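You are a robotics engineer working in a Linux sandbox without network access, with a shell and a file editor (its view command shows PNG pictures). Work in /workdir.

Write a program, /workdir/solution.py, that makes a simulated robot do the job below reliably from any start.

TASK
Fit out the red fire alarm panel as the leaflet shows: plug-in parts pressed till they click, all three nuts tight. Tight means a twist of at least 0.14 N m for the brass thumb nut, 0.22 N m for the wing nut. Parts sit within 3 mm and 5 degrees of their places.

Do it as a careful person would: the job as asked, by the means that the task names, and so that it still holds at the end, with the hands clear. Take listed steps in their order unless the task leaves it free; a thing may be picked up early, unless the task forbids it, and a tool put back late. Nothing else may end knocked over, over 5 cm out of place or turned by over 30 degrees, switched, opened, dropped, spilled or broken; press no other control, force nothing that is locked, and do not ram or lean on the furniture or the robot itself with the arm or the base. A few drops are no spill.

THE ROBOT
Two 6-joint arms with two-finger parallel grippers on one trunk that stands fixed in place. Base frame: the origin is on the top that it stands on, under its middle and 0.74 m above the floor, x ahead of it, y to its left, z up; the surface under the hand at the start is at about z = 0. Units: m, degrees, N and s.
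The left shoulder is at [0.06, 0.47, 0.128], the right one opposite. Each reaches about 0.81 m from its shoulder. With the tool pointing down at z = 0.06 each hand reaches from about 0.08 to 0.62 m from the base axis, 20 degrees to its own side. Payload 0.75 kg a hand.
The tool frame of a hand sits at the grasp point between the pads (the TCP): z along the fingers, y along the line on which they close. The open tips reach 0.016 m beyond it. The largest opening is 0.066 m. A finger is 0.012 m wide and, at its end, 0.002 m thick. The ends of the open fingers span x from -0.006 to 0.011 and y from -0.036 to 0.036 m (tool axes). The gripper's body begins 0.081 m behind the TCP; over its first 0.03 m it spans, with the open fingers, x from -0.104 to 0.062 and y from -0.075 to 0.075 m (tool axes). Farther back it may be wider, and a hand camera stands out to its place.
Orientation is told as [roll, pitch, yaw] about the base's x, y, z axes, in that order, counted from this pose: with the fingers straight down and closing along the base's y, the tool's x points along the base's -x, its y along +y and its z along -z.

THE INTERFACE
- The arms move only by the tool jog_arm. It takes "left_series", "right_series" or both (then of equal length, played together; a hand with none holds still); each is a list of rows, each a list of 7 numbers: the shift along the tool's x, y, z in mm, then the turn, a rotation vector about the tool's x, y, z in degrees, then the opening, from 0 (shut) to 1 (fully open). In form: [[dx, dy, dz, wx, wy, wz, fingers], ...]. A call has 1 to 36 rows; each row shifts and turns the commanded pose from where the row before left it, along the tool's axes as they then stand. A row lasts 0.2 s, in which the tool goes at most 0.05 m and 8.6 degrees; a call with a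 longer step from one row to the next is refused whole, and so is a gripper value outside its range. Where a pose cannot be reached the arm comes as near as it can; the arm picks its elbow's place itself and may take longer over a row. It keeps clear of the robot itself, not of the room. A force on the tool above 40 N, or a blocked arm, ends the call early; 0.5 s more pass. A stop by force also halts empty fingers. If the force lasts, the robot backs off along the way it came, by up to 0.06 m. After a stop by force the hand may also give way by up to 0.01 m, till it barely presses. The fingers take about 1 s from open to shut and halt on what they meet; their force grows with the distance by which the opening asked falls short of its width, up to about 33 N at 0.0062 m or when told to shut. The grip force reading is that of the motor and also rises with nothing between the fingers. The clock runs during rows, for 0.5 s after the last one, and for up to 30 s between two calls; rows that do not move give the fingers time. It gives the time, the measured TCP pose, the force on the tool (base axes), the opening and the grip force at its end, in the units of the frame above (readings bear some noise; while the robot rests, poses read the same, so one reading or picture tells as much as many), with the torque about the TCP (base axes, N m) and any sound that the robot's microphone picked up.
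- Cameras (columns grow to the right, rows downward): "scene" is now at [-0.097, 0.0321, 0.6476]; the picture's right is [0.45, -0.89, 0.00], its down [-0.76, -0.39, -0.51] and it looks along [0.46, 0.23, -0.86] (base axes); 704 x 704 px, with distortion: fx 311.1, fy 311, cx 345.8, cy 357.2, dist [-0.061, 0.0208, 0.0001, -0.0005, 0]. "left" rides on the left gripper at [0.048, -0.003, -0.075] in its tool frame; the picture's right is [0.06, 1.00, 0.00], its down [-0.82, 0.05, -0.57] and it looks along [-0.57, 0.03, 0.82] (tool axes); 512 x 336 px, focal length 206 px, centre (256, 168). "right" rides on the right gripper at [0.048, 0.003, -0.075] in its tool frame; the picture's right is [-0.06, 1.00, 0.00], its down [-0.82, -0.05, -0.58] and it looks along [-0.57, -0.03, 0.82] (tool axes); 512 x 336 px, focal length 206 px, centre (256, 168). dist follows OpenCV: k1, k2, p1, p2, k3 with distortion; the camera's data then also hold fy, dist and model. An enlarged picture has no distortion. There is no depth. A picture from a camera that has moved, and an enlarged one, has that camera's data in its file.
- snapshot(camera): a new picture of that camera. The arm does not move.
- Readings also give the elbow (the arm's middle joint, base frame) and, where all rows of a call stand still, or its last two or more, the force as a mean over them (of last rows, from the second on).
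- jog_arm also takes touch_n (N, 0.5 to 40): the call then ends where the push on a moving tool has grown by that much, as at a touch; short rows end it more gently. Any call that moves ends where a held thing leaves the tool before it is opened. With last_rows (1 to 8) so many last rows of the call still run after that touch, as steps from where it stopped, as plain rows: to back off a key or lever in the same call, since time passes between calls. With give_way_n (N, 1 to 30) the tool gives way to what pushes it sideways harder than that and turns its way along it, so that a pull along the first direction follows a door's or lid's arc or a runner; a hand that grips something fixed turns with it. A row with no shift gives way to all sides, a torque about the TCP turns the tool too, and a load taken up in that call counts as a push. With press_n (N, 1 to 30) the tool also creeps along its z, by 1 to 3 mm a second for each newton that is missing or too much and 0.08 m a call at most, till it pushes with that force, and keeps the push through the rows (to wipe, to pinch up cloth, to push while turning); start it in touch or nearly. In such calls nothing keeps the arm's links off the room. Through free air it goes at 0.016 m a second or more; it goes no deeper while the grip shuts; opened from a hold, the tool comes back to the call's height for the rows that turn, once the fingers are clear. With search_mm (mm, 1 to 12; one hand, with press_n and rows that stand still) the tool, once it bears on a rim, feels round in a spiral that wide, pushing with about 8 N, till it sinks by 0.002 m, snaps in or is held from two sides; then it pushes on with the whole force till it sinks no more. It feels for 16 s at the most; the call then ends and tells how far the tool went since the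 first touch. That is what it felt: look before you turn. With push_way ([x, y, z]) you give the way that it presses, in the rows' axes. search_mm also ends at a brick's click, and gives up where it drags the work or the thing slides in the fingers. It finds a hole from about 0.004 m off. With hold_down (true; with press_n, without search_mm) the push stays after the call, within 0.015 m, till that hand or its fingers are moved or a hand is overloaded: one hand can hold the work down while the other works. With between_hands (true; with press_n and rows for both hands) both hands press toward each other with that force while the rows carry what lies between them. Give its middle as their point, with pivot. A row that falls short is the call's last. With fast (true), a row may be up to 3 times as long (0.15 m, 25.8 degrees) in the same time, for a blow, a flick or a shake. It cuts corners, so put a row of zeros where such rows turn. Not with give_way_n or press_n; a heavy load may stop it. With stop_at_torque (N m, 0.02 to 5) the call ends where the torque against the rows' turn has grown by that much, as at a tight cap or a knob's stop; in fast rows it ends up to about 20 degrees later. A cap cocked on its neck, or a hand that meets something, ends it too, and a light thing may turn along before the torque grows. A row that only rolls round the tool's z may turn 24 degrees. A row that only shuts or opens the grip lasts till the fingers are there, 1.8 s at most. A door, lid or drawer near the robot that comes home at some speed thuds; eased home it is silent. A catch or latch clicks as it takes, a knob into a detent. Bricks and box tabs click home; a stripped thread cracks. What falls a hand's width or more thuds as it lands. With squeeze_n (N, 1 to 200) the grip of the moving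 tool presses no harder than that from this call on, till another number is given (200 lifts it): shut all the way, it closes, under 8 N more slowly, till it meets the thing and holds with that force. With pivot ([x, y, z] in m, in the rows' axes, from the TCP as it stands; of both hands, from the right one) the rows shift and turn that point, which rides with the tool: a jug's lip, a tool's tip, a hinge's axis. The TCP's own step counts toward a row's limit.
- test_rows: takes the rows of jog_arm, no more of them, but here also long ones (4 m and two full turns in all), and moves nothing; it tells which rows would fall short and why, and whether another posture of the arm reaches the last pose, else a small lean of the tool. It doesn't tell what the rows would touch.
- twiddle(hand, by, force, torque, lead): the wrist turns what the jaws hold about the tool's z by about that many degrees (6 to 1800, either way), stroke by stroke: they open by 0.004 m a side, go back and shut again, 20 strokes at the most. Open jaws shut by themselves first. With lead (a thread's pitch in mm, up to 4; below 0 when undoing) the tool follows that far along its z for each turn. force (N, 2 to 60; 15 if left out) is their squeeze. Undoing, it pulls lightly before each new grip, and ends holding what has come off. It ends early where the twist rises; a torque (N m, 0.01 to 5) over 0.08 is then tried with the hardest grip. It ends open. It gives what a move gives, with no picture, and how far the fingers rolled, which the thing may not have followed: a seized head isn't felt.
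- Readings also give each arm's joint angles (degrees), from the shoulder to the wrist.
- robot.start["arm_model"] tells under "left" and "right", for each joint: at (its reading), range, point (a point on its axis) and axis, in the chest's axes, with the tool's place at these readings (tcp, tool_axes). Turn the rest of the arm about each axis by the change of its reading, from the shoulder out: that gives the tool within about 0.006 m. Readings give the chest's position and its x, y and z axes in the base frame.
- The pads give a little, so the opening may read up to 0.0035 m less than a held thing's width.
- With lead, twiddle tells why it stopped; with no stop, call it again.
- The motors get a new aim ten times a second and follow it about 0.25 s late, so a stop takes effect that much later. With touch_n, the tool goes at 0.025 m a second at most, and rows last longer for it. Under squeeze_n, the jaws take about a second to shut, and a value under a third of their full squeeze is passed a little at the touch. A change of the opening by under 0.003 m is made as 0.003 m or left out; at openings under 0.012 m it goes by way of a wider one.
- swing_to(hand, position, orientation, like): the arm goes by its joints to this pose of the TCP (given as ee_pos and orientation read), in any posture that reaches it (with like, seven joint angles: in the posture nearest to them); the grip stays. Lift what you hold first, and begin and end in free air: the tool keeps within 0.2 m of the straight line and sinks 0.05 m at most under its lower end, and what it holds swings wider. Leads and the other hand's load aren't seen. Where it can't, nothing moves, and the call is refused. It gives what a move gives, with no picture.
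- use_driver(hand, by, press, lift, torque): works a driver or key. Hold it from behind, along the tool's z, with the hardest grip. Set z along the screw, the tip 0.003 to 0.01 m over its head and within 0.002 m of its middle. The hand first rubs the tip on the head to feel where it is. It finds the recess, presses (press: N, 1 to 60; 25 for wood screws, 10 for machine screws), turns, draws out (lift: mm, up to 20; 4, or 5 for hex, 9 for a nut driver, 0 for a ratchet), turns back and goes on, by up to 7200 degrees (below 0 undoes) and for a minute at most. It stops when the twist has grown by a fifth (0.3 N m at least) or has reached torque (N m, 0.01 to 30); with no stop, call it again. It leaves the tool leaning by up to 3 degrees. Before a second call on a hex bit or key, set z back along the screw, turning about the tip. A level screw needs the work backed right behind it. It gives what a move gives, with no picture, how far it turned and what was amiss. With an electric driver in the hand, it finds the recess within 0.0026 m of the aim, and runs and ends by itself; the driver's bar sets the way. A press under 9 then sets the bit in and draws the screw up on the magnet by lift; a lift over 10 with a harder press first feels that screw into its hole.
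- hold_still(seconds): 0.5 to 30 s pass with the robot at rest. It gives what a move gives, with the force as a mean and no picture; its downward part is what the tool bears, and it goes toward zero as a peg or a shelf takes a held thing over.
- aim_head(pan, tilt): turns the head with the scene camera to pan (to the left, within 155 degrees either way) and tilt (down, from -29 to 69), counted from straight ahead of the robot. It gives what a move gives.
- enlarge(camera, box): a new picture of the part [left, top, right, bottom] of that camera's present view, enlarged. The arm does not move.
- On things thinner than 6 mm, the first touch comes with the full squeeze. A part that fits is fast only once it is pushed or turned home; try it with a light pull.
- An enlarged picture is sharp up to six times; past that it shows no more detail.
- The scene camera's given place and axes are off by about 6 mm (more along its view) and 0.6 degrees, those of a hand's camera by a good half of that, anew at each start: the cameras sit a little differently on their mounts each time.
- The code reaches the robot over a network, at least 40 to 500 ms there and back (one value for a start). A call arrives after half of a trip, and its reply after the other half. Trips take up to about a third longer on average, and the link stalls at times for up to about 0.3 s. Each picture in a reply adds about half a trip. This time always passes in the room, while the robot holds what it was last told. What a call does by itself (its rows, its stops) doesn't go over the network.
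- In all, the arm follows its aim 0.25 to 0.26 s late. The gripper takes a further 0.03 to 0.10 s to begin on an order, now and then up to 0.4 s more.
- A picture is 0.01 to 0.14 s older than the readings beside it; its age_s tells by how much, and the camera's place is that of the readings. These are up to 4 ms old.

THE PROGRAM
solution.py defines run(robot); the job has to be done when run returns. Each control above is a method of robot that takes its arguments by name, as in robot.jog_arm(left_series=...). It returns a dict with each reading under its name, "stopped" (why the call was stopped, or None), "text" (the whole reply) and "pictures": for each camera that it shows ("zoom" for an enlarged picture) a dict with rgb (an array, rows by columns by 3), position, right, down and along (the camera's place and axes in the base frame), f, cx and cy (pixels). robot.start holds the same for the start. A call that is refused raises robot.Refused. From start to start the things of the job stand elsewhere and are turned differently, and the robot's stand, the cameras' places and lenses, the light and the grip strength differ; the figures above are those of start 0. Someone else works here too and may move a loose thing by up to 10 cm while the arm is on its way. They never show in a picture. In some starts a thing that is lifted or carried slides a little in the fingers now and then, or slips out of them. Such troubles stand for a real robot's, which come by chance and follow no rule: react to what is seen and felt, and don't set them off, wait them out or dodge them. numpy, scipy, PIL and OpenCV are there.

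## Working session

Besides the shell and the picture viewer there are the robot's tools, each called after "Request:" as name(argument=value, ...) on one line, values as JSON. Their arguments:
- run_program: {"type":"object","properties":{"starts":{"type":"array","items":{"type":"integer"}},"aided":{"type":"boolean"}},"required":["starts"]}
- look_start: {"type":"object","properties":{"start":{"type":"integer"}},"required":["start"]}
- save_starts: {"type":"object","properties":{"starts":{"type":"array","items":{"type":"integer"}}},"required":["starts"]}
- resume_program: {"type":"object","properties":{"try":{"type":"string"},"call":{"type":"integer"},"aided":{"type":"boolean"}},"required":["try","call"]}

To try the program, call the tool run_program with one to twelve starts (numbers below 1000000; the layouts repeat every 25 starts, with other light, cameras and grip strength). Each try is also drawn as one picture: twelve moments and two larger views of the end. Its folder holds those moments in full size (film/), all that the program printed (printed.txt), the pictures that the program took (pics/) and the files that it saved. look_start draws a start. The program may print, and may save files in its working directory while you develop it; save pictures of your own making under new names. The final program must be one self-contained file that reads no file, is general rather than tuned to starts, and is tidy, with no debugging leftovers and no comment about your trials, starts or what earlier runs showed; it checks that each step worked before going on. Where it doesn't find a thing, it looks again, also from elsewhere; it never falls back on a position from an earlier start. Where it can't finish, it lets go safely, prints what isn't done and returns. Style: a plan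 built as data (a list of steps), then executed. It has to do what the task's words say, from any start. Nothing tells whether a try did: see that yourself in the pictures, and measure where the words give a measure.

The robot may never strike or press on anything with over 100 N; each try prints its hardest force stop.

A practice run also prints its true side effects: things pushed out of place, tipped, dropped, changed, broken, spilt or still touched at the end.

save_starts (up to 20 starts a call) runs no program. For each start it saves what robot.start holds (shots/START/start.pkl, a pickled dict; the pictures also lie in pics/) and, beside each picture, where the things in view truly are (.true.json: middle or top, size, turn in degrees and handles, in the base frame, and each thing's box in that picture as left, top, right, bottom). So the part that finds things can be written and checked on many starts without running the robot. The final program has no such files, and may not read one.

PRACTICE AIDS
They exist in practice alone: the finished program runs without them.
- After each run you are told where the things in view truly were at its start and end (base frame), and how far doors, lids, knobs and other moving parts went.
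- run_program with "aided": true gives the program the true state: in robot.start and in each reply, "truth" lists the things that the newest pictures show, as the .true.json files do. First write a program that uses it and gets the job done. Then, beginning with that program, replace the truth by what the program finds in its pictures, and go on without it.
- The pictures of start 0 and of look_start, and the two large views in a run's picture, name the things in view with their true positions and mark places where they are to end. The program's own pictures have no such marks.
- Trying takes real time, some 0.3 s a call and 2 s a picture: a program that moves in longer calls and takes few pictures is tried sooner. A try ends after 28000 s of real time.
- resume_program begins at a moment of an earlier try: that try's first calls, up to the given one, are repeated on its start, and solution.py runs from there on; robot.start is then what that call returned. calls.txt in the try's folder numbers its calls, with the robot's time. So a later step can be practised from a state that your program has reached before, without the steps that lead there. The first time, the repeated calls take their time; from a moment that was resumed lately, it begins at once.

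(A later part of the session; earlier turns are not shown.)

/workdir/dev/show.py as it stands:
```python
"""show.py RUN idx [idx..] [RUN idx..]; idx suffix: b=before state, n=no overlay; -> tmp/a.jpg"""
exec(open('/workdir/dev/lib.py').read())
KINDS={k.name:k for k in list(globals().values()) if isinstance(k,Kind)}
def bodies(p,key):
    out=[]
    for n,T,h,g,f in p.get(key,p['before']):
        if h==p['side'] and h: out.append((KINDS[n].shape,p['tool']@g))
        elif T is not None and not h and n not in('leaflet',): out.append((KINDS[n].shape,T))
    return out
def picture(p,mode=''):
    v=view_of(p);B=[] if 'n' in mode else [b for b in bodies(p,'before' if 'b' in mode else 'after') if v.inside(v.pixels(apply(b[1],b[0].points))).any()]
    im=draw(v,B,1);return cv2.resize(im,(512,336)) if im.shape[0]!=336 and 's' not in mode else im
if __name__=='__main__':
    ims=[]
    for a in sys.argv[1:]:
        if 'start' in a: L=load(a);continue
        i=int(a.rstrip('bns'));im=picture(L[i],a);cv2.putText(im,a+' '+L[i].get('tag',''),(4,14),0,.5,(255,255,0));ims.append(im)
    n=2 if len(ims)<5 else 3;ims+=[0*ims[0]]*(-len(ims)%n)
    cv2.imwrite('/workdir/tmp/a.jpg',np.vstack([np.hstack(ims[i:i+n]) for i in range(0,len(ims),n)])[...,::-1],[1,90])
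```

```bash
cd /workdir && awk '/STEP 18/{f=1} /STEP 19/{f=0} f' runs/030_start208/trace.txt | grep -v "swing" | cut -c1-170 | head -75 | grep -v " n=[0-9][0-9]"; python3 dev/show.py 030_start208 88 90 91 94 97 99
```

```text
STEP 18 strap 0.0479s
 route strap l seat  cost 2.1 w=33 cpu 47
 * examine
  sight #85 [0.81, 0.81, 0.81, 0.8] [-0.1  0.8  0.5 -0.1 -0.1  0.1] at [500.4 140.2   6. ] low -0.2
 route strap l seat  cost 2.0 w=33 cpu 48
 * pick
   489s l n=6 d=[ -6.2 -76.  -20.6] err=[-0.3 -0.1  0.4  0.1  0.  -0.2] F=[-17.6  13.8  -1.5]   
  sight #86 [0.07, 0.08, 0.09, 0.1, 0.06, 0.09, 0.09, 0.07, 0.09, 0.74, 0.06, 0.2, 0.87, 0.72, 0.09] [ -6.2  10.9  55.9 -75.5 -61.3 112. ] at [494.1 151.1  61.9] low -6.5
 route strap l seat  cost 4.3 w=33 cpu 49
 * examine
   494s l n=4 d=[-0.   0.5 30.4] err=[-0.   0.5 -1.6  0.2  0.2  0. ] F=[-2.2  2.3 -8.4]   
  sight #88 [0.14, 0.14, 0.15, 0.16, 0.16, 0.16, 0.15, 0.29, 0.16, 0.35, 0.29, 0.34, 0.47, 0.47, 0.42] [-21.3  49.5 -43.1  98.7  55.8 -84.3] at [472.8 200.6  18.9] low -2
 route strap l seat  cost 7.4 w=33 cpu 52
 * pick
  sight #89 [0.43, 0.42, 0.45] [-2.2 10.1 -2.3  1.1  0.1  2.4] at [470.6 210.8  16.6] low -5.7
 route strap l seat  cost 6.9 w=33 cpu 52
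 * pick
  sight #90 [0.48, 0.48, 0.48] [-0.3 -0.7  3.4 -0.5 -0.  -1.6] at [470.3 210.1  20. ] low -1.6
   521s l n=2 d=[ 4.5 -0.2 -4.7] err=[-0.7 -0.  -0.7 -0.1  0.1  0.4] F=[-11.    5.2   1.8]   
  sight #91 [0.46, 0.46, 0.46] [ 1.3  1.2 -2.3 -1.  -0.  -0.7] at [471.6 211.3  17.7] low -2.7
   523s l n=1 d=[ 4.6  1.7 -4.9] err=[ 0.2 -0.3  0.6  0.  -0.1 -0.3] F=[ 1.8 -1.5  6.7]   
   524s l n=1 d=[ 2. -0. -7.] err=[-0.7 -0.1  0.1  0.1  0.1 -0.1] F=[-0.4 -1.9  6.4]   
   525s l n=1 d=[ 2.8  0.5 -7.4] err=[-1.4  0.4 -0.3 -0.1  0.4 -0.1] F=[-1.9 -0.8  5.2]   
   526s l n=1 d=[ 4.  -0.3 -7.9] err=[-1.2  0.1 -0.8  0.2 -0.  -0.3] F=[-11.4   6.5   2.9]   
   527s l n=1 d=[ 4.2 -0.4 -8. ] err=[-1.  -0.3 -0.9 -0.1  0.4  0.2] F=[-12.4   4.8   1.9]   
   grip 0 -> 0.0 19.4 moved [ 0.7 -0.5  0.4 -0.2  0.   0.1] 
   grip 40 -> 40.0 0.1 moved [ 1.6  0.9  0.5  0.4 -0.4  0.1] 
TROUBLE the fingers missed the strap #91 [0.46, 0.46, 0.46]
 * recover
   532s l n=1 d=[ 0.1 -0.1  0.1] err=[ 0.1 -0.1  0.1  0.  -0.   0. ] F=[ 0.6 -3.3 -0.4]   
   534s l n=5 d=[-0.8  0.5 29.3] err=[-0.8  0.5 -0.7 -0.   0.4  0.3] F=[-0.6 -0.6 -9.6]   
 route strap l station  cost 8.1 w=33 cpu 54
 * examine
  sight #93 [0.48, 0.59, 0.58] [ 5.7  9.2 -7.4 -2.5 -0.5 -2.2] at [477.3 220.6  10.3] low -7.2
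 route strap l station  cost 8.0 w=33 cpu 55
 * pick
   546s l n=9 d=[  7.7  -1.3 -26.4] err=[ 0.6 -0.4  1.9  0.1 -0.3 -0.5] F=[ 2.2 -0.7  6.6]   
  sight #94 [0.56, 0.52, 0.57] [ 1.3 -0.9 -5.1 -2.4  0.4 -0.8] at [478.6 219.7   5.2] low -9.4
   550s l n=3 d=[  6.2  -1.1 -17.3] err=[-0.  -0.2 -0.3  0.2 -0.2  0. ] F=[ 1.4 -2.5  6.1]   
  sight #95 [0.55, 0.57, 0.57] [ 0.1  0.  -0.6 -1.5  0.6 -0.8] at [478.7 219.7   4.6] low -8.4
   552s l n=1 d=[ 3.6  0.9 -3.8] err=[-0.1 -0.1  0.5 -0.1 -0.1 -0.3] F=[ 2.4 -1.9  6.4]   
   553s l n=1 d=[ 2.5  1.1 -7.9] err=[ 0.1  1.3 -0.9 -0.1  0.2  0.2] F=[-11.4   5.1   1.4]   
   554s l n=1 d=[ 2.4 -0.6 -7.3] err=[-1.5  0.7 -0.3  0.5 -0.1 -0.9] F=[-10.9   4.5   3.2]   
   555s l n=1 d=[ 3.4 -0.6 -5.3] err=[-1.8  0.   1.8  0.1  0.2 -0.2] F=[-19.1   6.8  10.9]   
   556s l n=1 d=[ 1.4 -0.4  0.1] err=[-3.  -0.3  7.2 -0.3  0.1 -0.4] F=[-27.9  11.9  20.9]   
   557s l n=1 d=[ 0.5 -0.2  0. ] err=[-2.5 -0.4  7.1 -0.3  0.1 -0.3] F=[-23.5   9.5  20.4]   
   558s l n=1 d=[ 0.2 -0.  -0.1] err=[-2.2 -0.3  6.9 -0.3  0.1 -0.1] F=[-22.3  11.5  20.2]   
TROUBLE the fingers did not get round the strap #95 [0.55, 0.57, 0.57]
 * recover
   559s l n=1 d=[-0.2 -0.2  0.2] err=[-0.2 -0.2  0.2 -0.1  0.1 -0.2] F=[ 2.7 -2.3  0.3]   
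   561s l n=5 d=[-1.3 -0.7 28.8] err=[-1.3 -0.7 -1.2 -0.1  0.5 -0.1] F=[-1.   0.3 -9.8]   
 route strap l seat  cost 9.8 w=33 cpu 56
 * pick
  sight #96 [0.77, 0.76, 0.76] [-0.7 -2.4  3.8 -0.2 -0.1 -0. ] at [478.  217.3   8.4] low -4.9
   572s l n=2 d=[ 3.9 -2.7 -5.7] err=[-0.8  0.2 -0.4  0.  -0.2  0.1] F=[-11.9   3.1   3.7]   
  sight #97 [0.7] [ 0.1 -0.1 -0.7  0.  -0.   0.1] at [478.1 217.2   7.7] low -5.6
   573s l n=1 d=[ 4.2  0.7 -8. ] err=[ 0.1  1.  -0.9  0.   0.1 -0.1] F=[-12.6   1.8   3.3]   
   574s l n=1 d=[ 3.4 -0.8 -6.9] err=[-0.4  0.2  0.2  0.1  0.2 -0.2] F=[-11.8   4.2   3.5]   
   575s l n=1 d=[ 3.7 -0.3 -6.1] err=[-0.2 -0.1  1.   0.1  0.  -0.1] F=[-9.9  1.9  3.8]   
   576s l n=1 d=[ 2.8  0.4 -3.7] err=[-0.5  0.3  3.3 -0.1 -0.2 -0.1] F=[-17.4   5.8  12.5]   
   578s l n=1 d=[ 2.  -0.3  0. ] err=[ 0.1  0.1  6.2 -0.4 -0.5  0.2] F=[-19.9   8.6  13.1]   
   579s l n=1 d=[ 0.2 -0.1 -0. ] err=[ 0.3  0.   6.1 -0.1 -0.4  0. ] F=[-19.7   8.9  13.6]   
   580s l n=1 d=[ 0.2 -0.2  0. ] err=[ 0.5 -0.2  6.2 -0.2 -0.5 -0. ] F=[-19.2   8.6  13.8]   
TROUBLE the fingers did not get round the strap #97 [0.7]
 * recover
   581s l n=1 d=[-0.  -0.1  0.4] err=[-0.  -0.1  0.4  0.   0.  -0.1] F=[ 3.9 -0.2 -0.5]   
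   583s l n=5 d=[-0.2 -0.8 28.1] err=[-0.2 -0.8 -1.9  0.1  0.6 -0.1] F=[ 0.1  0.1 -7.2]   
 route strap l seat  cost 11.6 w=33 cpu 57
 * pick
```

View /workdir/tmp/a.jpg

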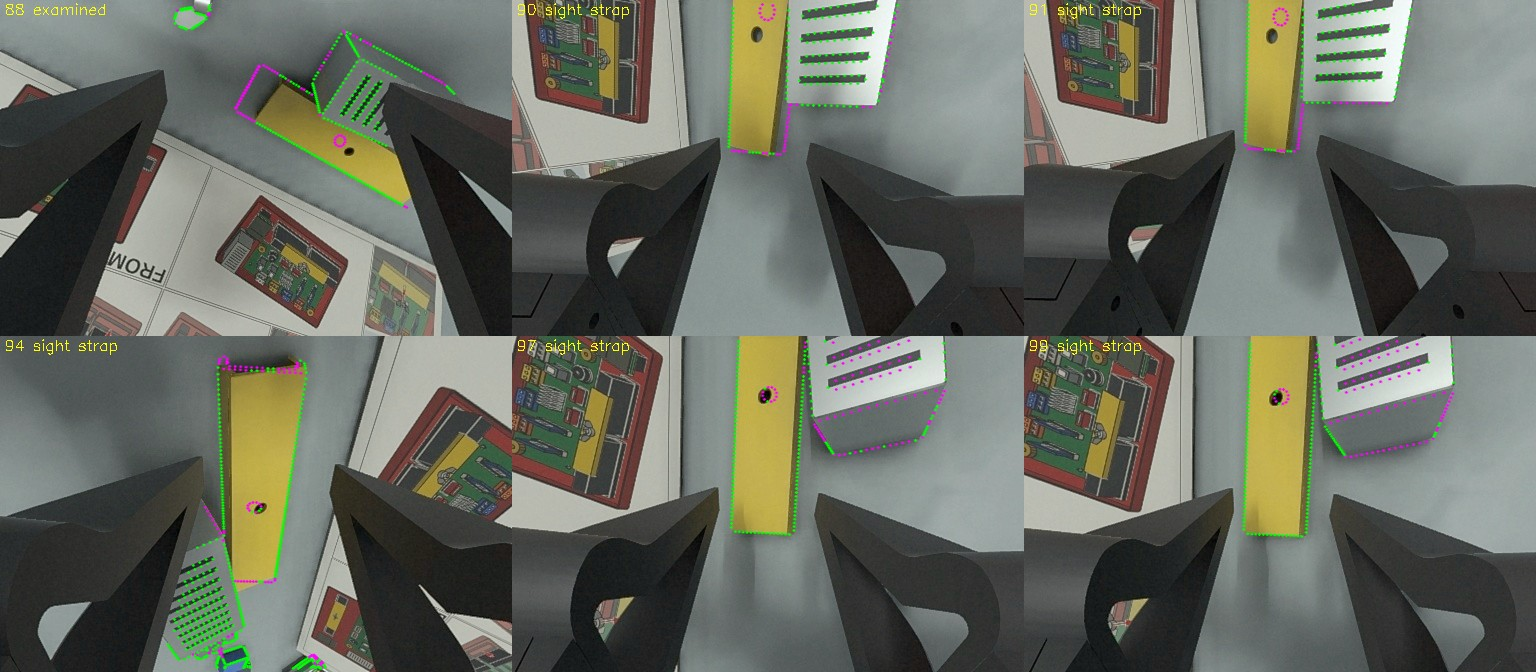

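```bash
cd /workdir && cat src/d_vision.py | sed -n 135,367p
```

```text
def pixel_grid(view, low, high):
    pixels = np.stack(np.meshgrid(*np.linspace(low, high, 70).T), -1).reshape(-1, 2)
    return pixels[view.inside(pixels)]


class Outline:
    """The edge points of a shape that a view should show, with the change of colour across each."""

    def __init__(self, view, shape, T, others=(), most=700):
        R = T[:3, :3]
        eye = apply(inverse(T), view.T[:3, 3])
        sight = unit(eye - shape.points)
        front_a, front_b = (sight * shape.face_a).sum(1) > 0, (sight * shape.face_b).sum(1) > 0
        bend = (shape.face_a * shape.face_b).sum(1)
        points = apply(T, shape.points)
        pixels = view.pixels(points)
        wanted = (front_a ^ front_b) | (front_a & front_b & (bend < 0.9))
        wanted &= view.inside(pixels) & (view.depth(points) > 0.02) & (np.abs((sight * shape.along).sum(1)) < 0.97)
        index = np.flatnonzero(wanted)
        if len(index) > 2 * most:
            index = index[np.linspace(0, len(index) - 1, 2 * most).astype(int)]
        points, pixels = points[index], pixels[index]
        along = unit(view.pixels(points + shape.along[index] @ R.T * 1e-4) - pixels)
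        across = np.c_[-along[:, 1], along[:, 0]]
        bodies = [(shape, T), *others, *view.screens]
        probes = np.vstack([pixels - 1.3 * across, pixels + 1.3 * across, pixels])
        depth, which, part, colour, normal = (a.reshape(3, len(index), *a.shape[1:]) for a in view.cast(probes, bodies))
        own = view.depth(points)
        depth = np.where((which == 0) & (part == shape.owner[index]), own, depth)
        shown = (depth[2] > own - 0.4 * MM) & (depth[:2] > own * (1 - 8 / view.f) - MM).all(0)
        shown &= (which <= len(others)).all(0)
        shades = tone(colour * (0.62 + 0.38 * np.clip(normal[..., 2:], -0.5, 1)))
        change = shades[1] - shades[0]
        bare = (which[:2] < 0).any(0)
        hue = chroma(shades)
        change[bare] = (hue[1] - hue[0])[bare]
        shown &= bare | (np.abs(change).max(1) > 0.01) | ((normal[0] * normal[1]).sum(1) < 0.9)
        shown &= (which[:2] >= 0).any(0)
        index = index[shown]
        outward = unit(shape.face_a[index] + shape.face_b[index])
        limb = unit(np.cross(sight[index], shape.along[index]))
        limb *= np.sign((limb * outward).sum(1))[:, None]
        bulge = np.where((front_a ^ front_b)[index, None], limb, outward)
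        inward = (shape.face_a[index] + shape.face_b[index]) / np.maximum(1 + bend[index, None], 0.5)
        self.index = index
        self.points = apply(T, shape.points[index] + shape.bevel[index, None] * (bulge - inward))
        self.pixels, self.across, self.change = view.pixels(self.points), across[shown], change[shown]
        self.weight = np.where(bare | (np.abs(change).max(1) > 0.2), 1.0, 0.6)[shown]
        self.view = view

    def measure(self, reach):
        """Finds the picture's edges across each point, up to so many pixels away."""
        view = self.view
        steps = np.arange(-reach - 2, reach + 3.0)
        line = self.pixels[:, None] + steps[:, None] * self.across[:, None]
        side = 1.5 * self.across[:, None, ::-1] * (1, -1)
        profile = sum(view.sample(view.tones, line + k * side) for k in (-1, 0, 1)) / 3
        slope = (profile[:, 2:] - profile[:, :-2]) / 2
        size = np.linalg.norm(slope, axis=2)
        before, here, after = size[:, :-2], size[:, 1:-1], size[:, 2:]
        peak = (here > before) & (here >= after)
        self.offsets = steps[2:-2] + np.clip(0.5 * (after - before) / np.maximum(2 * here - before - after, 1e-6), -1, 1)
        agree = (slope[:, 1:-1] * unit(self.change)[:, None]).sum(2) / (here + 1e-6)
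        hue = chroma(self.change)
        despite_glare = (slope[:, 1:-1] * unit(hue)[:, None]).sum(2) / (0.35 * here + 0.01)
        agree = np.where(np.linalg.norm(hue, axis=1, keepdims=True) > 0.3, np.maximum(agree, despite_glare), agree)
        trust = 0.95 * np.minimum(np.linalg.norm(self.change, axis=1) / 0.7, 1)[:, None]
        clear = here ** 2 / (here ** 2 + (0.006 + 2 * view.grain) ** 2) * (0.6 + 0.4 * here / (here + 0.1))
        self.votes = peak * clear * (1 - trust * np.clip(0.6 - agree, 0, 1))

    def rates(self, about):
        """Pixels across the edge for each of the six parts of a step of the shape."""
        view = self.view
        flat = (self.pixels - view.centre) / view.f
        push = np.c_[self.across, -(flat * self.across).sum(1)] @ view.T[:3, :3].T
        push *= (view.f / view.depth(self.points))[:, None]
        return np.c_[push, np.cross(self.points - about, push)]

    def match(self, moved, spread):
        """The likeliest edge offset for each point, and the faith in it."""
        odds = self.votes * np.exp(-0.5 * ((self.offsets - moved[:, None]) / spread) ** 2)
        total = odds.sum(1)
        return (odds * self.offsets).sum(1) / (total + 1e-9), self.weight * total / (total + 0.25)

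    def agreement(self, moved, spread=1.0):
        return (self.votes * np.exp(-0.5 * ((self.offsets - moved[:, None]) / spread) ** 2)).max(1)


def doubt(position, angle, axes=None):
    """The stiffness that holds a fit to its guess, from the likely errors along and about each axis."""
    stiffness = np.diag(1 / np.r_[np.broadcast_to(position, 3), np.broadcast_to(angle, 3)] ** 2)
    frame = np.kron(np.eye(2), np.eye(3) if axes is None else axes[:3, :3])
    return frame @ stiffness @ frame.T


class Fit:
    """A pose found in pictures: score is the share of the expected edges that are there."""

    def __init__(self, T, score=0.0, count=0, stiffness=None):
        self.T, self.score, self.count, self.stiffness = T, score, count, stiffness


def spill(view, shape, T, others):
    """The share of a shape's dye in the picture round it that lies outside it and belongs to nothing else."""
    corners = view.pixels(apply(T, shape.boxes.reshape(-1, 3)))
    margin = 7 * MM * view.f / max(float(view.depth(apply(T, shape.middle))), 0.02)
    pixels = pixel_grid(view, corners.min(0) - margin, corners.max(0) + margin)
    if not len(pixels):
        return 1.0
    own = view.behind([(shape, T)], pixels, 5)
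    _, which, _, colour, _ = view.cast(pixels, [*others, *view.screens])
    foreign = (which >= len(others)) | (dye_share(chroma(tone(colour)), shape.dye) > 0.3)
    stain = np.maximum(view.sample(view.stain(shape.dye), pixels) - 0.25, 0)
    return float((stain @ ~(own | foreign) + 3) / (stain @ (own | ~foreign) + 3))


def borrowed(view, shape, T, others):
    """The share of a shape's edges, beyond chance, that run on past its ends and so belong to something larger."""
    outline = Outline(view, shape, T, others, most=200)
    pixels, along = outline.pixels, outline.across[:, ::-1] * (1, -1)
    if len(pixels) < 8:
        return 0.0

    def edge_at(run, spread):
        outline.pixels = pixels + run * along
        outline.measure(4)
        return outline.agreement(np.zeros(len(pixels)), spread) * view.inside(outline.pixels)

    ends = view.pixels(apply(T, shape.boxes.reshape(-1, 3))) @ along.T - (pixels * along).sum(1)
    mm = MM * view.f / view.depth(apply(T, shape.middle))
    beyond = [np.minimum(edge_at(end[:, None] + 2 * way, 2), edge_at(end[:, None] + 7 * way, 2.5))
              for end, way in ((ends.max(0), mm), (ends.min(0), -mm))]
    return max(float(np.average(np.minimum(edge_at(0, 1), np.maximum(*beyond)), weights=outline.weight)) - 0.12, 0.0)


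def refine(views, shape, T, stiffness, others=(), spreads=(3.0, 1.5, 0.9), guess=None):
    """Moves a shape (or one shape for each view) till its edges lie on those of the views."""
    guess = T if guess is None else guess
    shapes = shape if isinstance(shape, list) else [shape] * len(views)
    fit = Fit(T)
    for spread in spreads:
        outlines = [o for o in (Outline(v, s, T, others) for v, s in zip(views, shapes)) if len(o.points)]
        if sum(len(o.points) for o in outlines) < 8:
            return Fit(T)
        for outline in outlines:
            outline.measure(int(2.5 * spread + 2))
        rates = [o.rates(T[:3, 3]) for o in outlines]
        step, away = np.zeros(6), difference(T, guess)
        for _ in range(5):
            seen, pull = np.zeros((6, 6)), -stiffness @ away
            for outline, J in zip(outlines, rates):
                offset, faith = outline.match(J @ step, spread)
                faith = faith / (0.5 + spread) ** 2
                seen, pull = seen + (J.T * faith) @ J, pull + J.T @ (faith * offset)
            step = np.linalg.solve(seen + stiffness, pull)
        T = nudged(T, step)
        weights = np.concatenate([o.weight for o in outlines])
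        agree = np.concatenate([o.agreement(J @ step) for o, J in zip(outlines, rates)])
        fit = Fit(T, float(agree @ weights / weights.sum()), len(weights), seen)
    if shapes[-1].dye:
        fit.score -= max(spill(views[-1], shapes[-1], T, others) - 0.04, 0)
    return fit


def search(view, shape, poses, reach, others=(), grain=0.7 * MM, keep=3, level=True):
    """Slides each pose over the view by up to reach; gives the best few as (score, pose)."""
    found = []
    for T in poses:
        middle = apply(T, shape.middle)
        size = view.f / max(float(view.depth(middle)), 0.02)
        scale = int(np.clip(round(grain * size), 1, 10))
        outline = Outline(view, shape, T, others, most=160)
        if len(outline.points) < 8:
            continue
        maps = view.slope(scale, shape.dye)
        span = max(1, int(reach * size / scale))
        spots = np.rint((outline.pixels + 0.5) / scale - 0.5).astype(int)
        ways = np.rint(np.arctan2(outline.across[:, 1], outline.across[:, 0]) * 8 / math.pi).astype(int) % 8
        total = np.zeros((2 * span + 1, 2 * span + 1), np.float32)
        height, width = maps[0].shape
        for (u, v), way, weight in zip(spots, ways, outline.weight):
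            left, top = max(u - span, 0), max(v - span, 0)
            patch = maps[way][top:min(v + span + 1, height), left:min(u + span + 1, width)]
            top, left = top - v + span, left - u + span
            total[top:top + patch.shape[0], left:left + patch.shape[1]] += np.float32(weight) * patch
        total /= outline.weight.sum()
        for _ in range(min(keep, 2)):
            v, u = np.unravel_index(total.argmax(), total.shape)
            pixel = view.pixels(middle) + scale * np.array([u - span, v - span])
            there = view.on_level(pixel, middle[2]) if level else view.T[:3, 3] + view.rays(pixel) * view.depth(middle)
            found.append((float(total[v, u]), pose(there - middle) @ T))
            total[max(v - 3, 0):v + 4, max(u - 3, 0):u + 4] = 0
    return sorted(found, key=lambda f: -f[0])[:keep]


def fit_leaning(view, shape, fit, settle, others, grain):
    """Tries a thing tipped every way, as it is where it leans on something; settle fits it from a rough pose."""
    for tip in (24 * DEG, 12 * DEG):
        middle = apply(fit.T, shape.middle)
        poses = [nudged(fit.T, np.r_[0, 0, 0, tip * math.cos(a), tip * math.sin(a), spin * DEG], middle)
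                 for a in np.arange(8) * math.pi / 4 for spin in (-8, 8)]
        tipped = [settle(T) for _, T in search(view, shape, poses, 4 * MM + shape.size.max() / 10, others, grain, level=False)]
        fit = max([fit, *tipped], key=lambda f: f.score - 0.05 * (f is not fit))
    return fit


def mark_evidence(view, marked, T, others):
    """Above nothing where a view shows the marks that a block in this pose would show, below where it lacks them."""
    corners = view.pixels(apply(T, marked.boxes[0]))
    pixels = pixel_grid(view, corners.min(0), corners.max(0))
    if not len(pixels):
        return 0.0
    depth, which, part, colour, normal = view.cast(pixels, [(marked, T), *others, *view.screens])
    odd = (part > 0) & (colour != marked.colours[0, 0]).any(1)
    local = apply(inverse(T), view.T[:3, 3] + view.rays(pixels) * depth[:, None])
    inner = (which == 0) & ((np.abs(local - marked.middle) > marked.size / 2 - 1.3 * MM).sum(1) < 2)
    mm = MM * view.f / view.depth(apply(T, marked.middle))
    tones, evidence = view.sample(cv2.GaussianBlur(view.tones, (0, 0), mm / 4), pixels), 0.0
    for face, by_chance in ((T[:3, 2], 1.55), (-T[:3, 1], 2.8)):
        marks, plain = (inner & (normal @ face > 0.9) & wanted for wanted in (odd, part == 0))
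        if min(marks.sum(), plain.sum()) > 15:
            u, v = ((pixels - pixels[plain].mean(0)) / mm / 10).T
            shading, weights = np.c_[np.ones_like(u), u, v, u * u, u * v, v * v], plain[:, None]
            for _ in range(3):
                oddness = np.linalg.norm(tones - shading @ np.linalg.lstsq(shading * weights, tones * weights, rcond=None)[0], axis=1)
                weights = (plain / (1 + (oddness / 0.03) ** 2))[:, None]
            contrast = (np.percentile(oddness[marks], 60) + 0.004) / (np.percentile(oddness[plain], 60) + 0.008)
            facing = face @ unit(view.T[:3, 3] - apply(T, marked.middle))
            evidence += 0.15 * np.clip(math.log(contrast / by_chance), -0.6, 1) * np.clip(2 * facing, 0, 1) * min(marks.sum() / 60, 1)
    return evidence
```

```bash
cd /workdir && awk '/DROP battery/{f=1} /STEP 18/{f=0} f' runs/030_start200/trace.txt | grep -v "swing\| n=" | cut -c1-150 | head -48; python3 dev/show.py 030_start200 54 55 56 140 141 142
```

```text
DROP battery on the way [ 99.7 -46.9 109. ]
   grip 31 -> 30.8 0.1 moved [-0.   0.1  0.2  0.  -0.   0. ] 
TROUBLE let fall #53 [0.84]
 * recover
   grip 0 -> 0.0 21.7 moved [ 0.5  0.2  0.1  0.  -0.2 -0.1] 
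 * note_fall
   grip 32 -> 31.9 0.1 moved [-0.2 -0.1  0.1 -0.1  0.2  0. ] 
 * seek
 * survey
 survey #66 missing ['battery']
TROUBLE no battery is in sight #69 [0.01, 0.01, 0.01, 0.0]
 * recover
 * seek
 * survey
 survey #82 missing ['battery']
TROUBLE no battery is in sight #85 [0.0, 0.0, 0.04, 0.05]
 * recover
 * seek
 * survey
 survey #98 missing ['battery']
TROUBLE no battery is in sight #101 [0.01, 0.02, 0.01, 0.01]
 * recover
 * seek
 * survey
 survey #114 missing ['battery']
TROUBLE no battery is in sight #117 [0.01, 0.0, 0.01, 0.0]
 * recover
 * seek
 * survey
 survey #130 missing []
 route battery l seat  cost 2.2 w=25 cpu 122
 * examine
  sight #132 [0.61, 0.61, 0.61, 0.6] [-0.6 -1.   1.  -0.6  0.2 -0.2] at [515.7 554.2  31. ] low -0.0
 route battery l seat  cost 2.0 w=25 cpu 122
 * pick
  sight #133 [0.82, 0.82, 0.82, 0.73] [-1.1  0.4  0.9 -0.   0.2  0.1] at [514.6 554.5  32. ] low 0.8
  sight #134 [0.79, 0.71] [-0.  -0.1  0.2 -0.   0.3  0. ] at [514.5 554.4  32.2] low 0.8
   grip 0 -> 24.7 27.7 moved [-0.2 -0.3 -0.5 -0.   0.3  0. ] 
  held #135 [0.86] [-0.4  0.   0.3 -0.  -0.1  0.1] o=24.7
 route battery l seat  cost 1.4 w=25 cpu 123
 * insert
  held #136 [0.82] [-0.  -0.   0.1  0.  -0.4  0. ] o=24.7
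  panel #136 [(0.74, 285), (0.69, 127)] [ 0.2  0.8  0.3 -0.   0.1 -0.2]
  held #137 [0.79] [-0.8  0.   0.2  0.  -1.1  0.2] o=24.7
  panel #137 [(0.72, 515), (0.67, 212)] [ 0.1 -0.  -0.2 -0.1  0.  -0. ]
  held #138 [0.81] [-0.2 -0.  -0.4  0.   0.1 -0.2] o=24.7
  entered h -0.7 tilt 17
  let go [-0.3  0.9 -0.7  0.5 -0.  -0.2]
```

View /workdir/tmp/a.jpg

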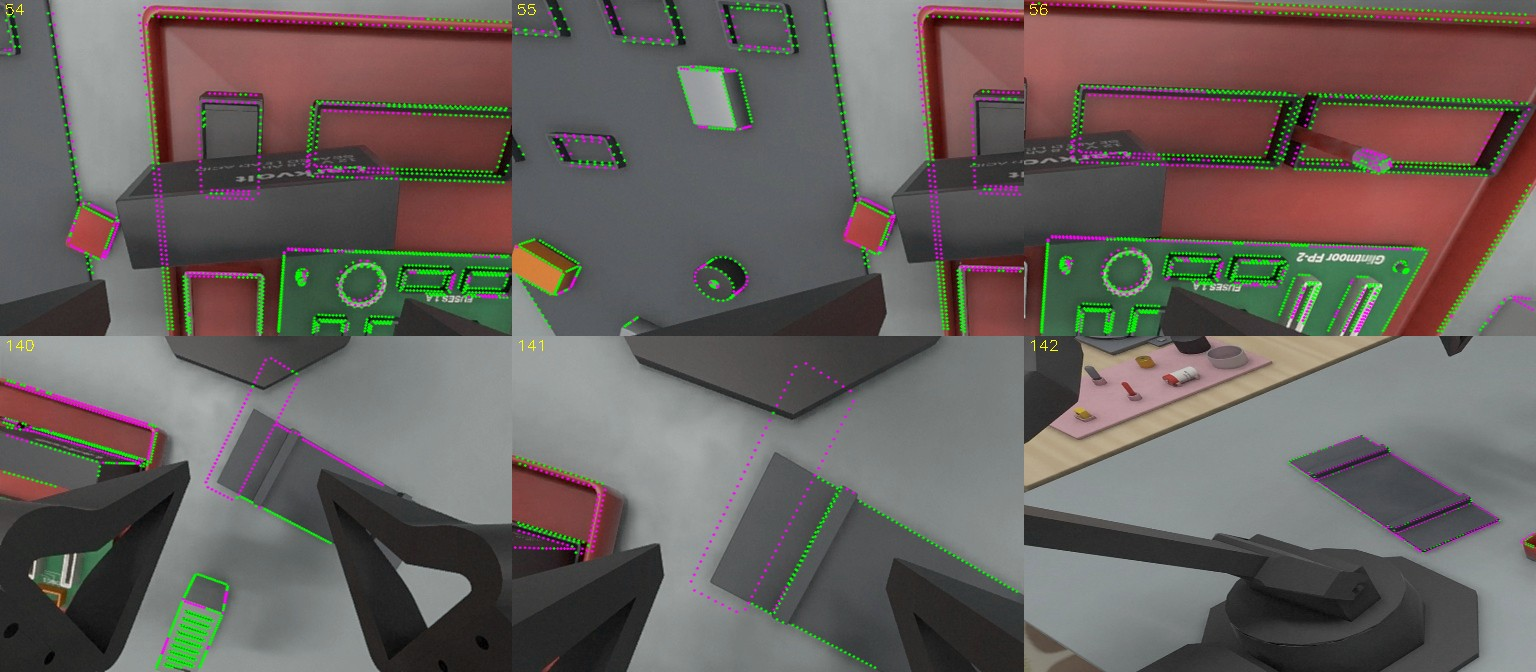

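```bash
cd /workdir && for k in 200 201 202 204 205 207 211; do echo "== $k"; grep -A40 "^DROP" runs/030_start$k/trace.txt | grep -h "DROP\|let fall\|  sight\|seated" | cut -c1-46,100-190 | awk '/DROP/{n=0} n++<5' ; done; python3 dev/show.py 030_start201 58 030_start202 54 56 030_start204 54 030_start205 72 143 030_start207 81 030_start211 65 030_start202 88
```

```text
== 200
DROP battery on the way [ 99.7 -46.9 109. ]
TROUBLE let fall #53 [0.84]
DROP strap on the way [119.   49.9  73.1]
TROUBLE let fall #236 [0.73]
  sight #241 [0.76, 0.76, 0.75] [-0.5 -0.2  0.
  sight #242 [0.83, 0.82, 0.83] [ 0.2 -0.2 -0.
  sight #243 [0.8] [ 0.  -0.1  0.1  0.  -0.   
DROP wing nut on the way [137.9 -10.8  61.5]
TROUBLE let fall #266 [0.38, 0.39, 0.41, 0.38]
== 201
DROP thumb nut on the way [-35.9  91.9  71.6]
TROUBLE let fall #57 [0.58]
  sight #94 [0.83, 0.83, 0.83, 0.74] [ 0.5 -2.-0.5
DROP power supply over seat [118.   51.8  43.2
TROUBLE let fall #186 [0.79]
  seated #187 [0.79] [-1.4 -0.   0.5] 0.4 lean
== 202
DROP battery over seat [-87.  -61.9  42.1]
TROUBLE let fall #53 [0.86]
  sight #68 [0.63, 0.64, 0.63, 0.66] [ 0.8 -1.1
  sight #69 [0.75, 0.75, 0.75, 0.72] [-0.2 -0.
  sight #70 [0.75, 0.72] [ 0.  -0.   0.1  0.  
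DROP strap on the way [ 95.4 -59.   91.4]
TROUBLE let fall #86 [0.8]
  sight #101 [0.77, 0.77, 0.76, 0.79] [-3.   13
  sight #113 [0.17, 0.61, 0.62, 0.5] [-3.8 -0.
DROP wing nut over seat [-32.  -62.   99.3]
TROUBLE let fall #182 [0.7]
== 204
DROP battery on the way [-60.9  77.1  79.5]
TROUBLE let fall #53 [0.89]
  sight #58 [0.64, 0.64, 0.64, 0.64] [ 0.2 -1.2
  sight #59 [0.79, 0.79, 0.72, 0.75] [ 0.5  0.
  sight #60 [0.69, 0.69] [-0.2  0.2 -0.   0.  
DROP wing nut on the way [-37.4   7.8 102.7]
TROUBLE let fall #255 [0.35, 0.37, 0.26, 0.37]
  sight #270 [0.63, 0.0, 0.37] [0.4 1.7 0.1 0.
  sight #272 [0.87, 0.87, 0.87, 0.86] [ 1.4  0 0.2
  sight #273 [0.83, 0.83, 0.83, 0.81] [-0.1  0 0.3
== 205
DROP thumb nut on the way [-20.  -35.8 102.4]
TROUBLE let fall #53 [0.76]
  sight #58 [0.7, 0.7, 0.7, 0.7] [-1.   0.4  0
  sight #59 [0.75, 0.75, 0.75, 0.7] [ 0.6 -0.3
  sight #60 [0.75, 0.71] [ 0.  -0.  -0.1 -0.  
DROP thumb nut on the way [94.7 -5.9 78.8]
TROUBLE let fall #79 [0.62]
  sight #84 [0.78, 0.79, 0.78, 0.75] [-1.2 -0.6.7
  sight #96 [0.79, 0.79, 0.79, 0.78] [ 1.1 -1.6.7
DROP power supply on the way [27.1  6.1 86.9]
TROUBLE let fall #151 [0.78]
  sight #180 [0.34, 0.38, 0.4, 0.47, 0.48, 0.599.5 132. ] at [262.2 373.3  27.1] low 4.0
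== 207
DROP thumb nut over seat [-113.8   79.3   53.9
TROUBLE let fall #63 [0.57]
  sight #77 [0.76, 0.76, 0.76, 0.61] [ 0.4 -0.-1.4
  sight #78 [0.83, 0.83, 0.81, 0.6] [-0.  -0.11.5
  sight #79 [0.76, 0.69] [ 0.3  0.5  0.5  0.1 
DROP thumb nut on the way [116.6 -79.   75.4]
TROUBLE let fall #80 [0.8]
DROP power supply on the way [ -7.7 -32.5 104.
TROUBLE let fall #149 [0.84]
  sight #154 [0.52, 0.52, 0.52, 0.37, 0.59, 0. at [281.3 264.2  36.7] low 15.5
  sight #155 [0.65, 0.62, 0.64] [ 0.1 -0.2 -0.
  sight #156 [0.73] [-0.4 -0.   0.1  0.1  2.  
== 211
DROP thumb nut on the way [127.9  38.2 100.1]
TROUBLE let fall #65 [0.64]
  sight #70 [0.74, 0.73, 0.74, 0.72] [-0.3  0.
  sight #82 [0.73, 0.73, 0.73, 0.72] [-0.  -1.
DROP power supply over seat [118.   52.1  36.2
TROUBLE let fall #146 [0.82]
```

View /workdir/tmp/a.jpg

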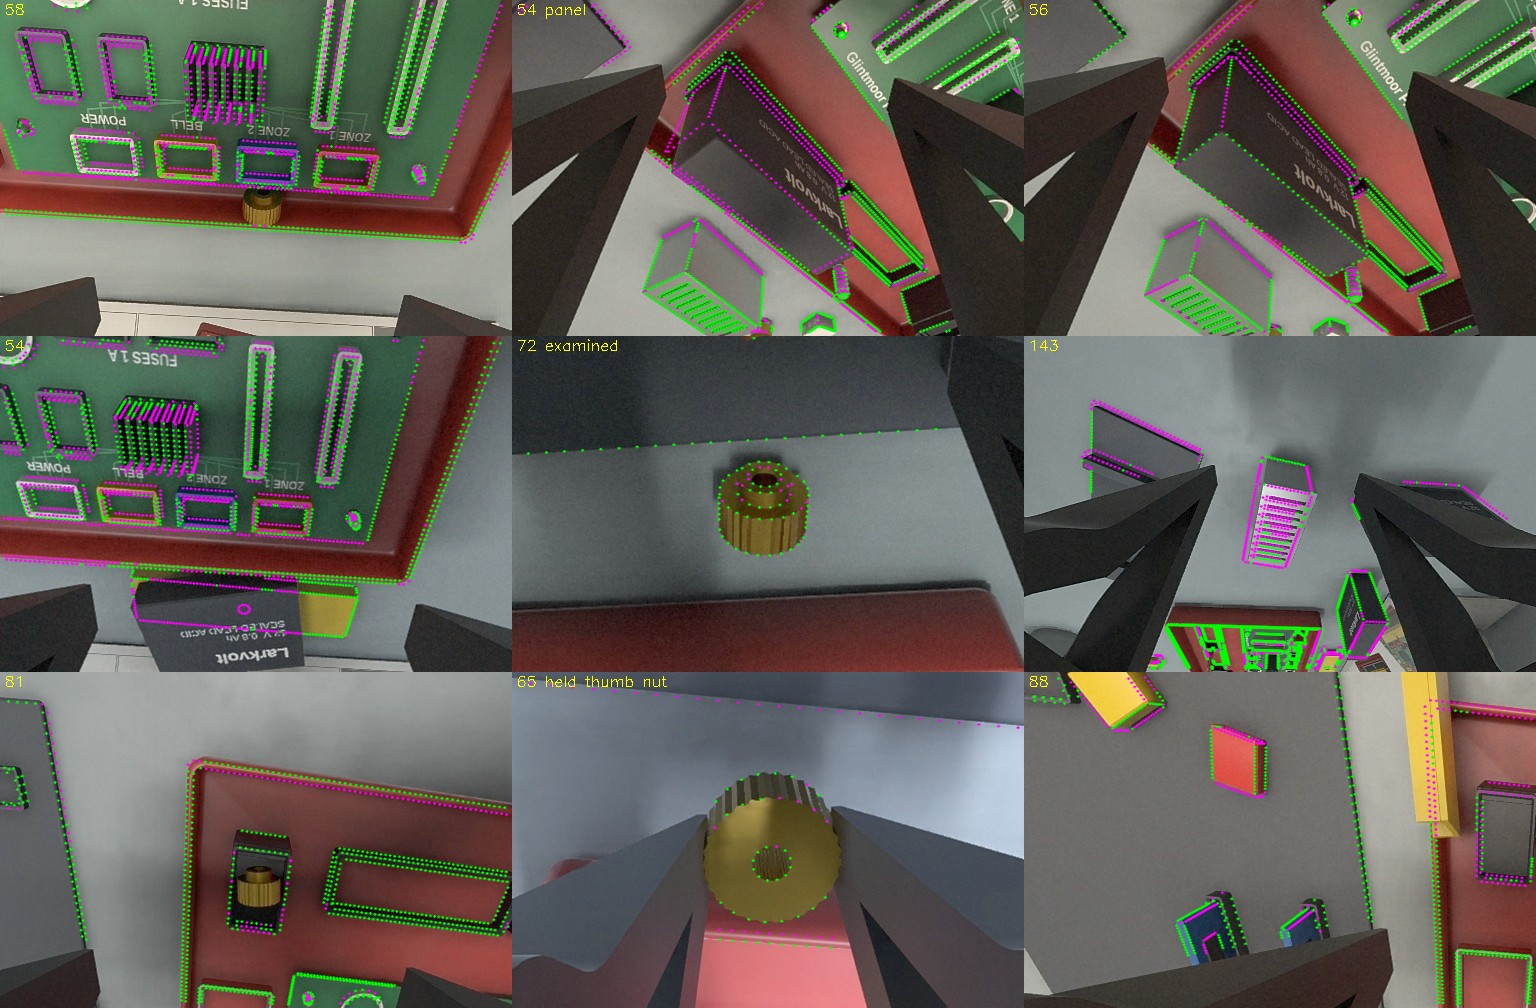

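```bash
cd /workdir && python3 dev/show.py 030_start200 267 281 293 030_start204 256 277 67 030_start205 84 152 156 030_start211 70 030_start202 101 113
```

```text
(no output)
```

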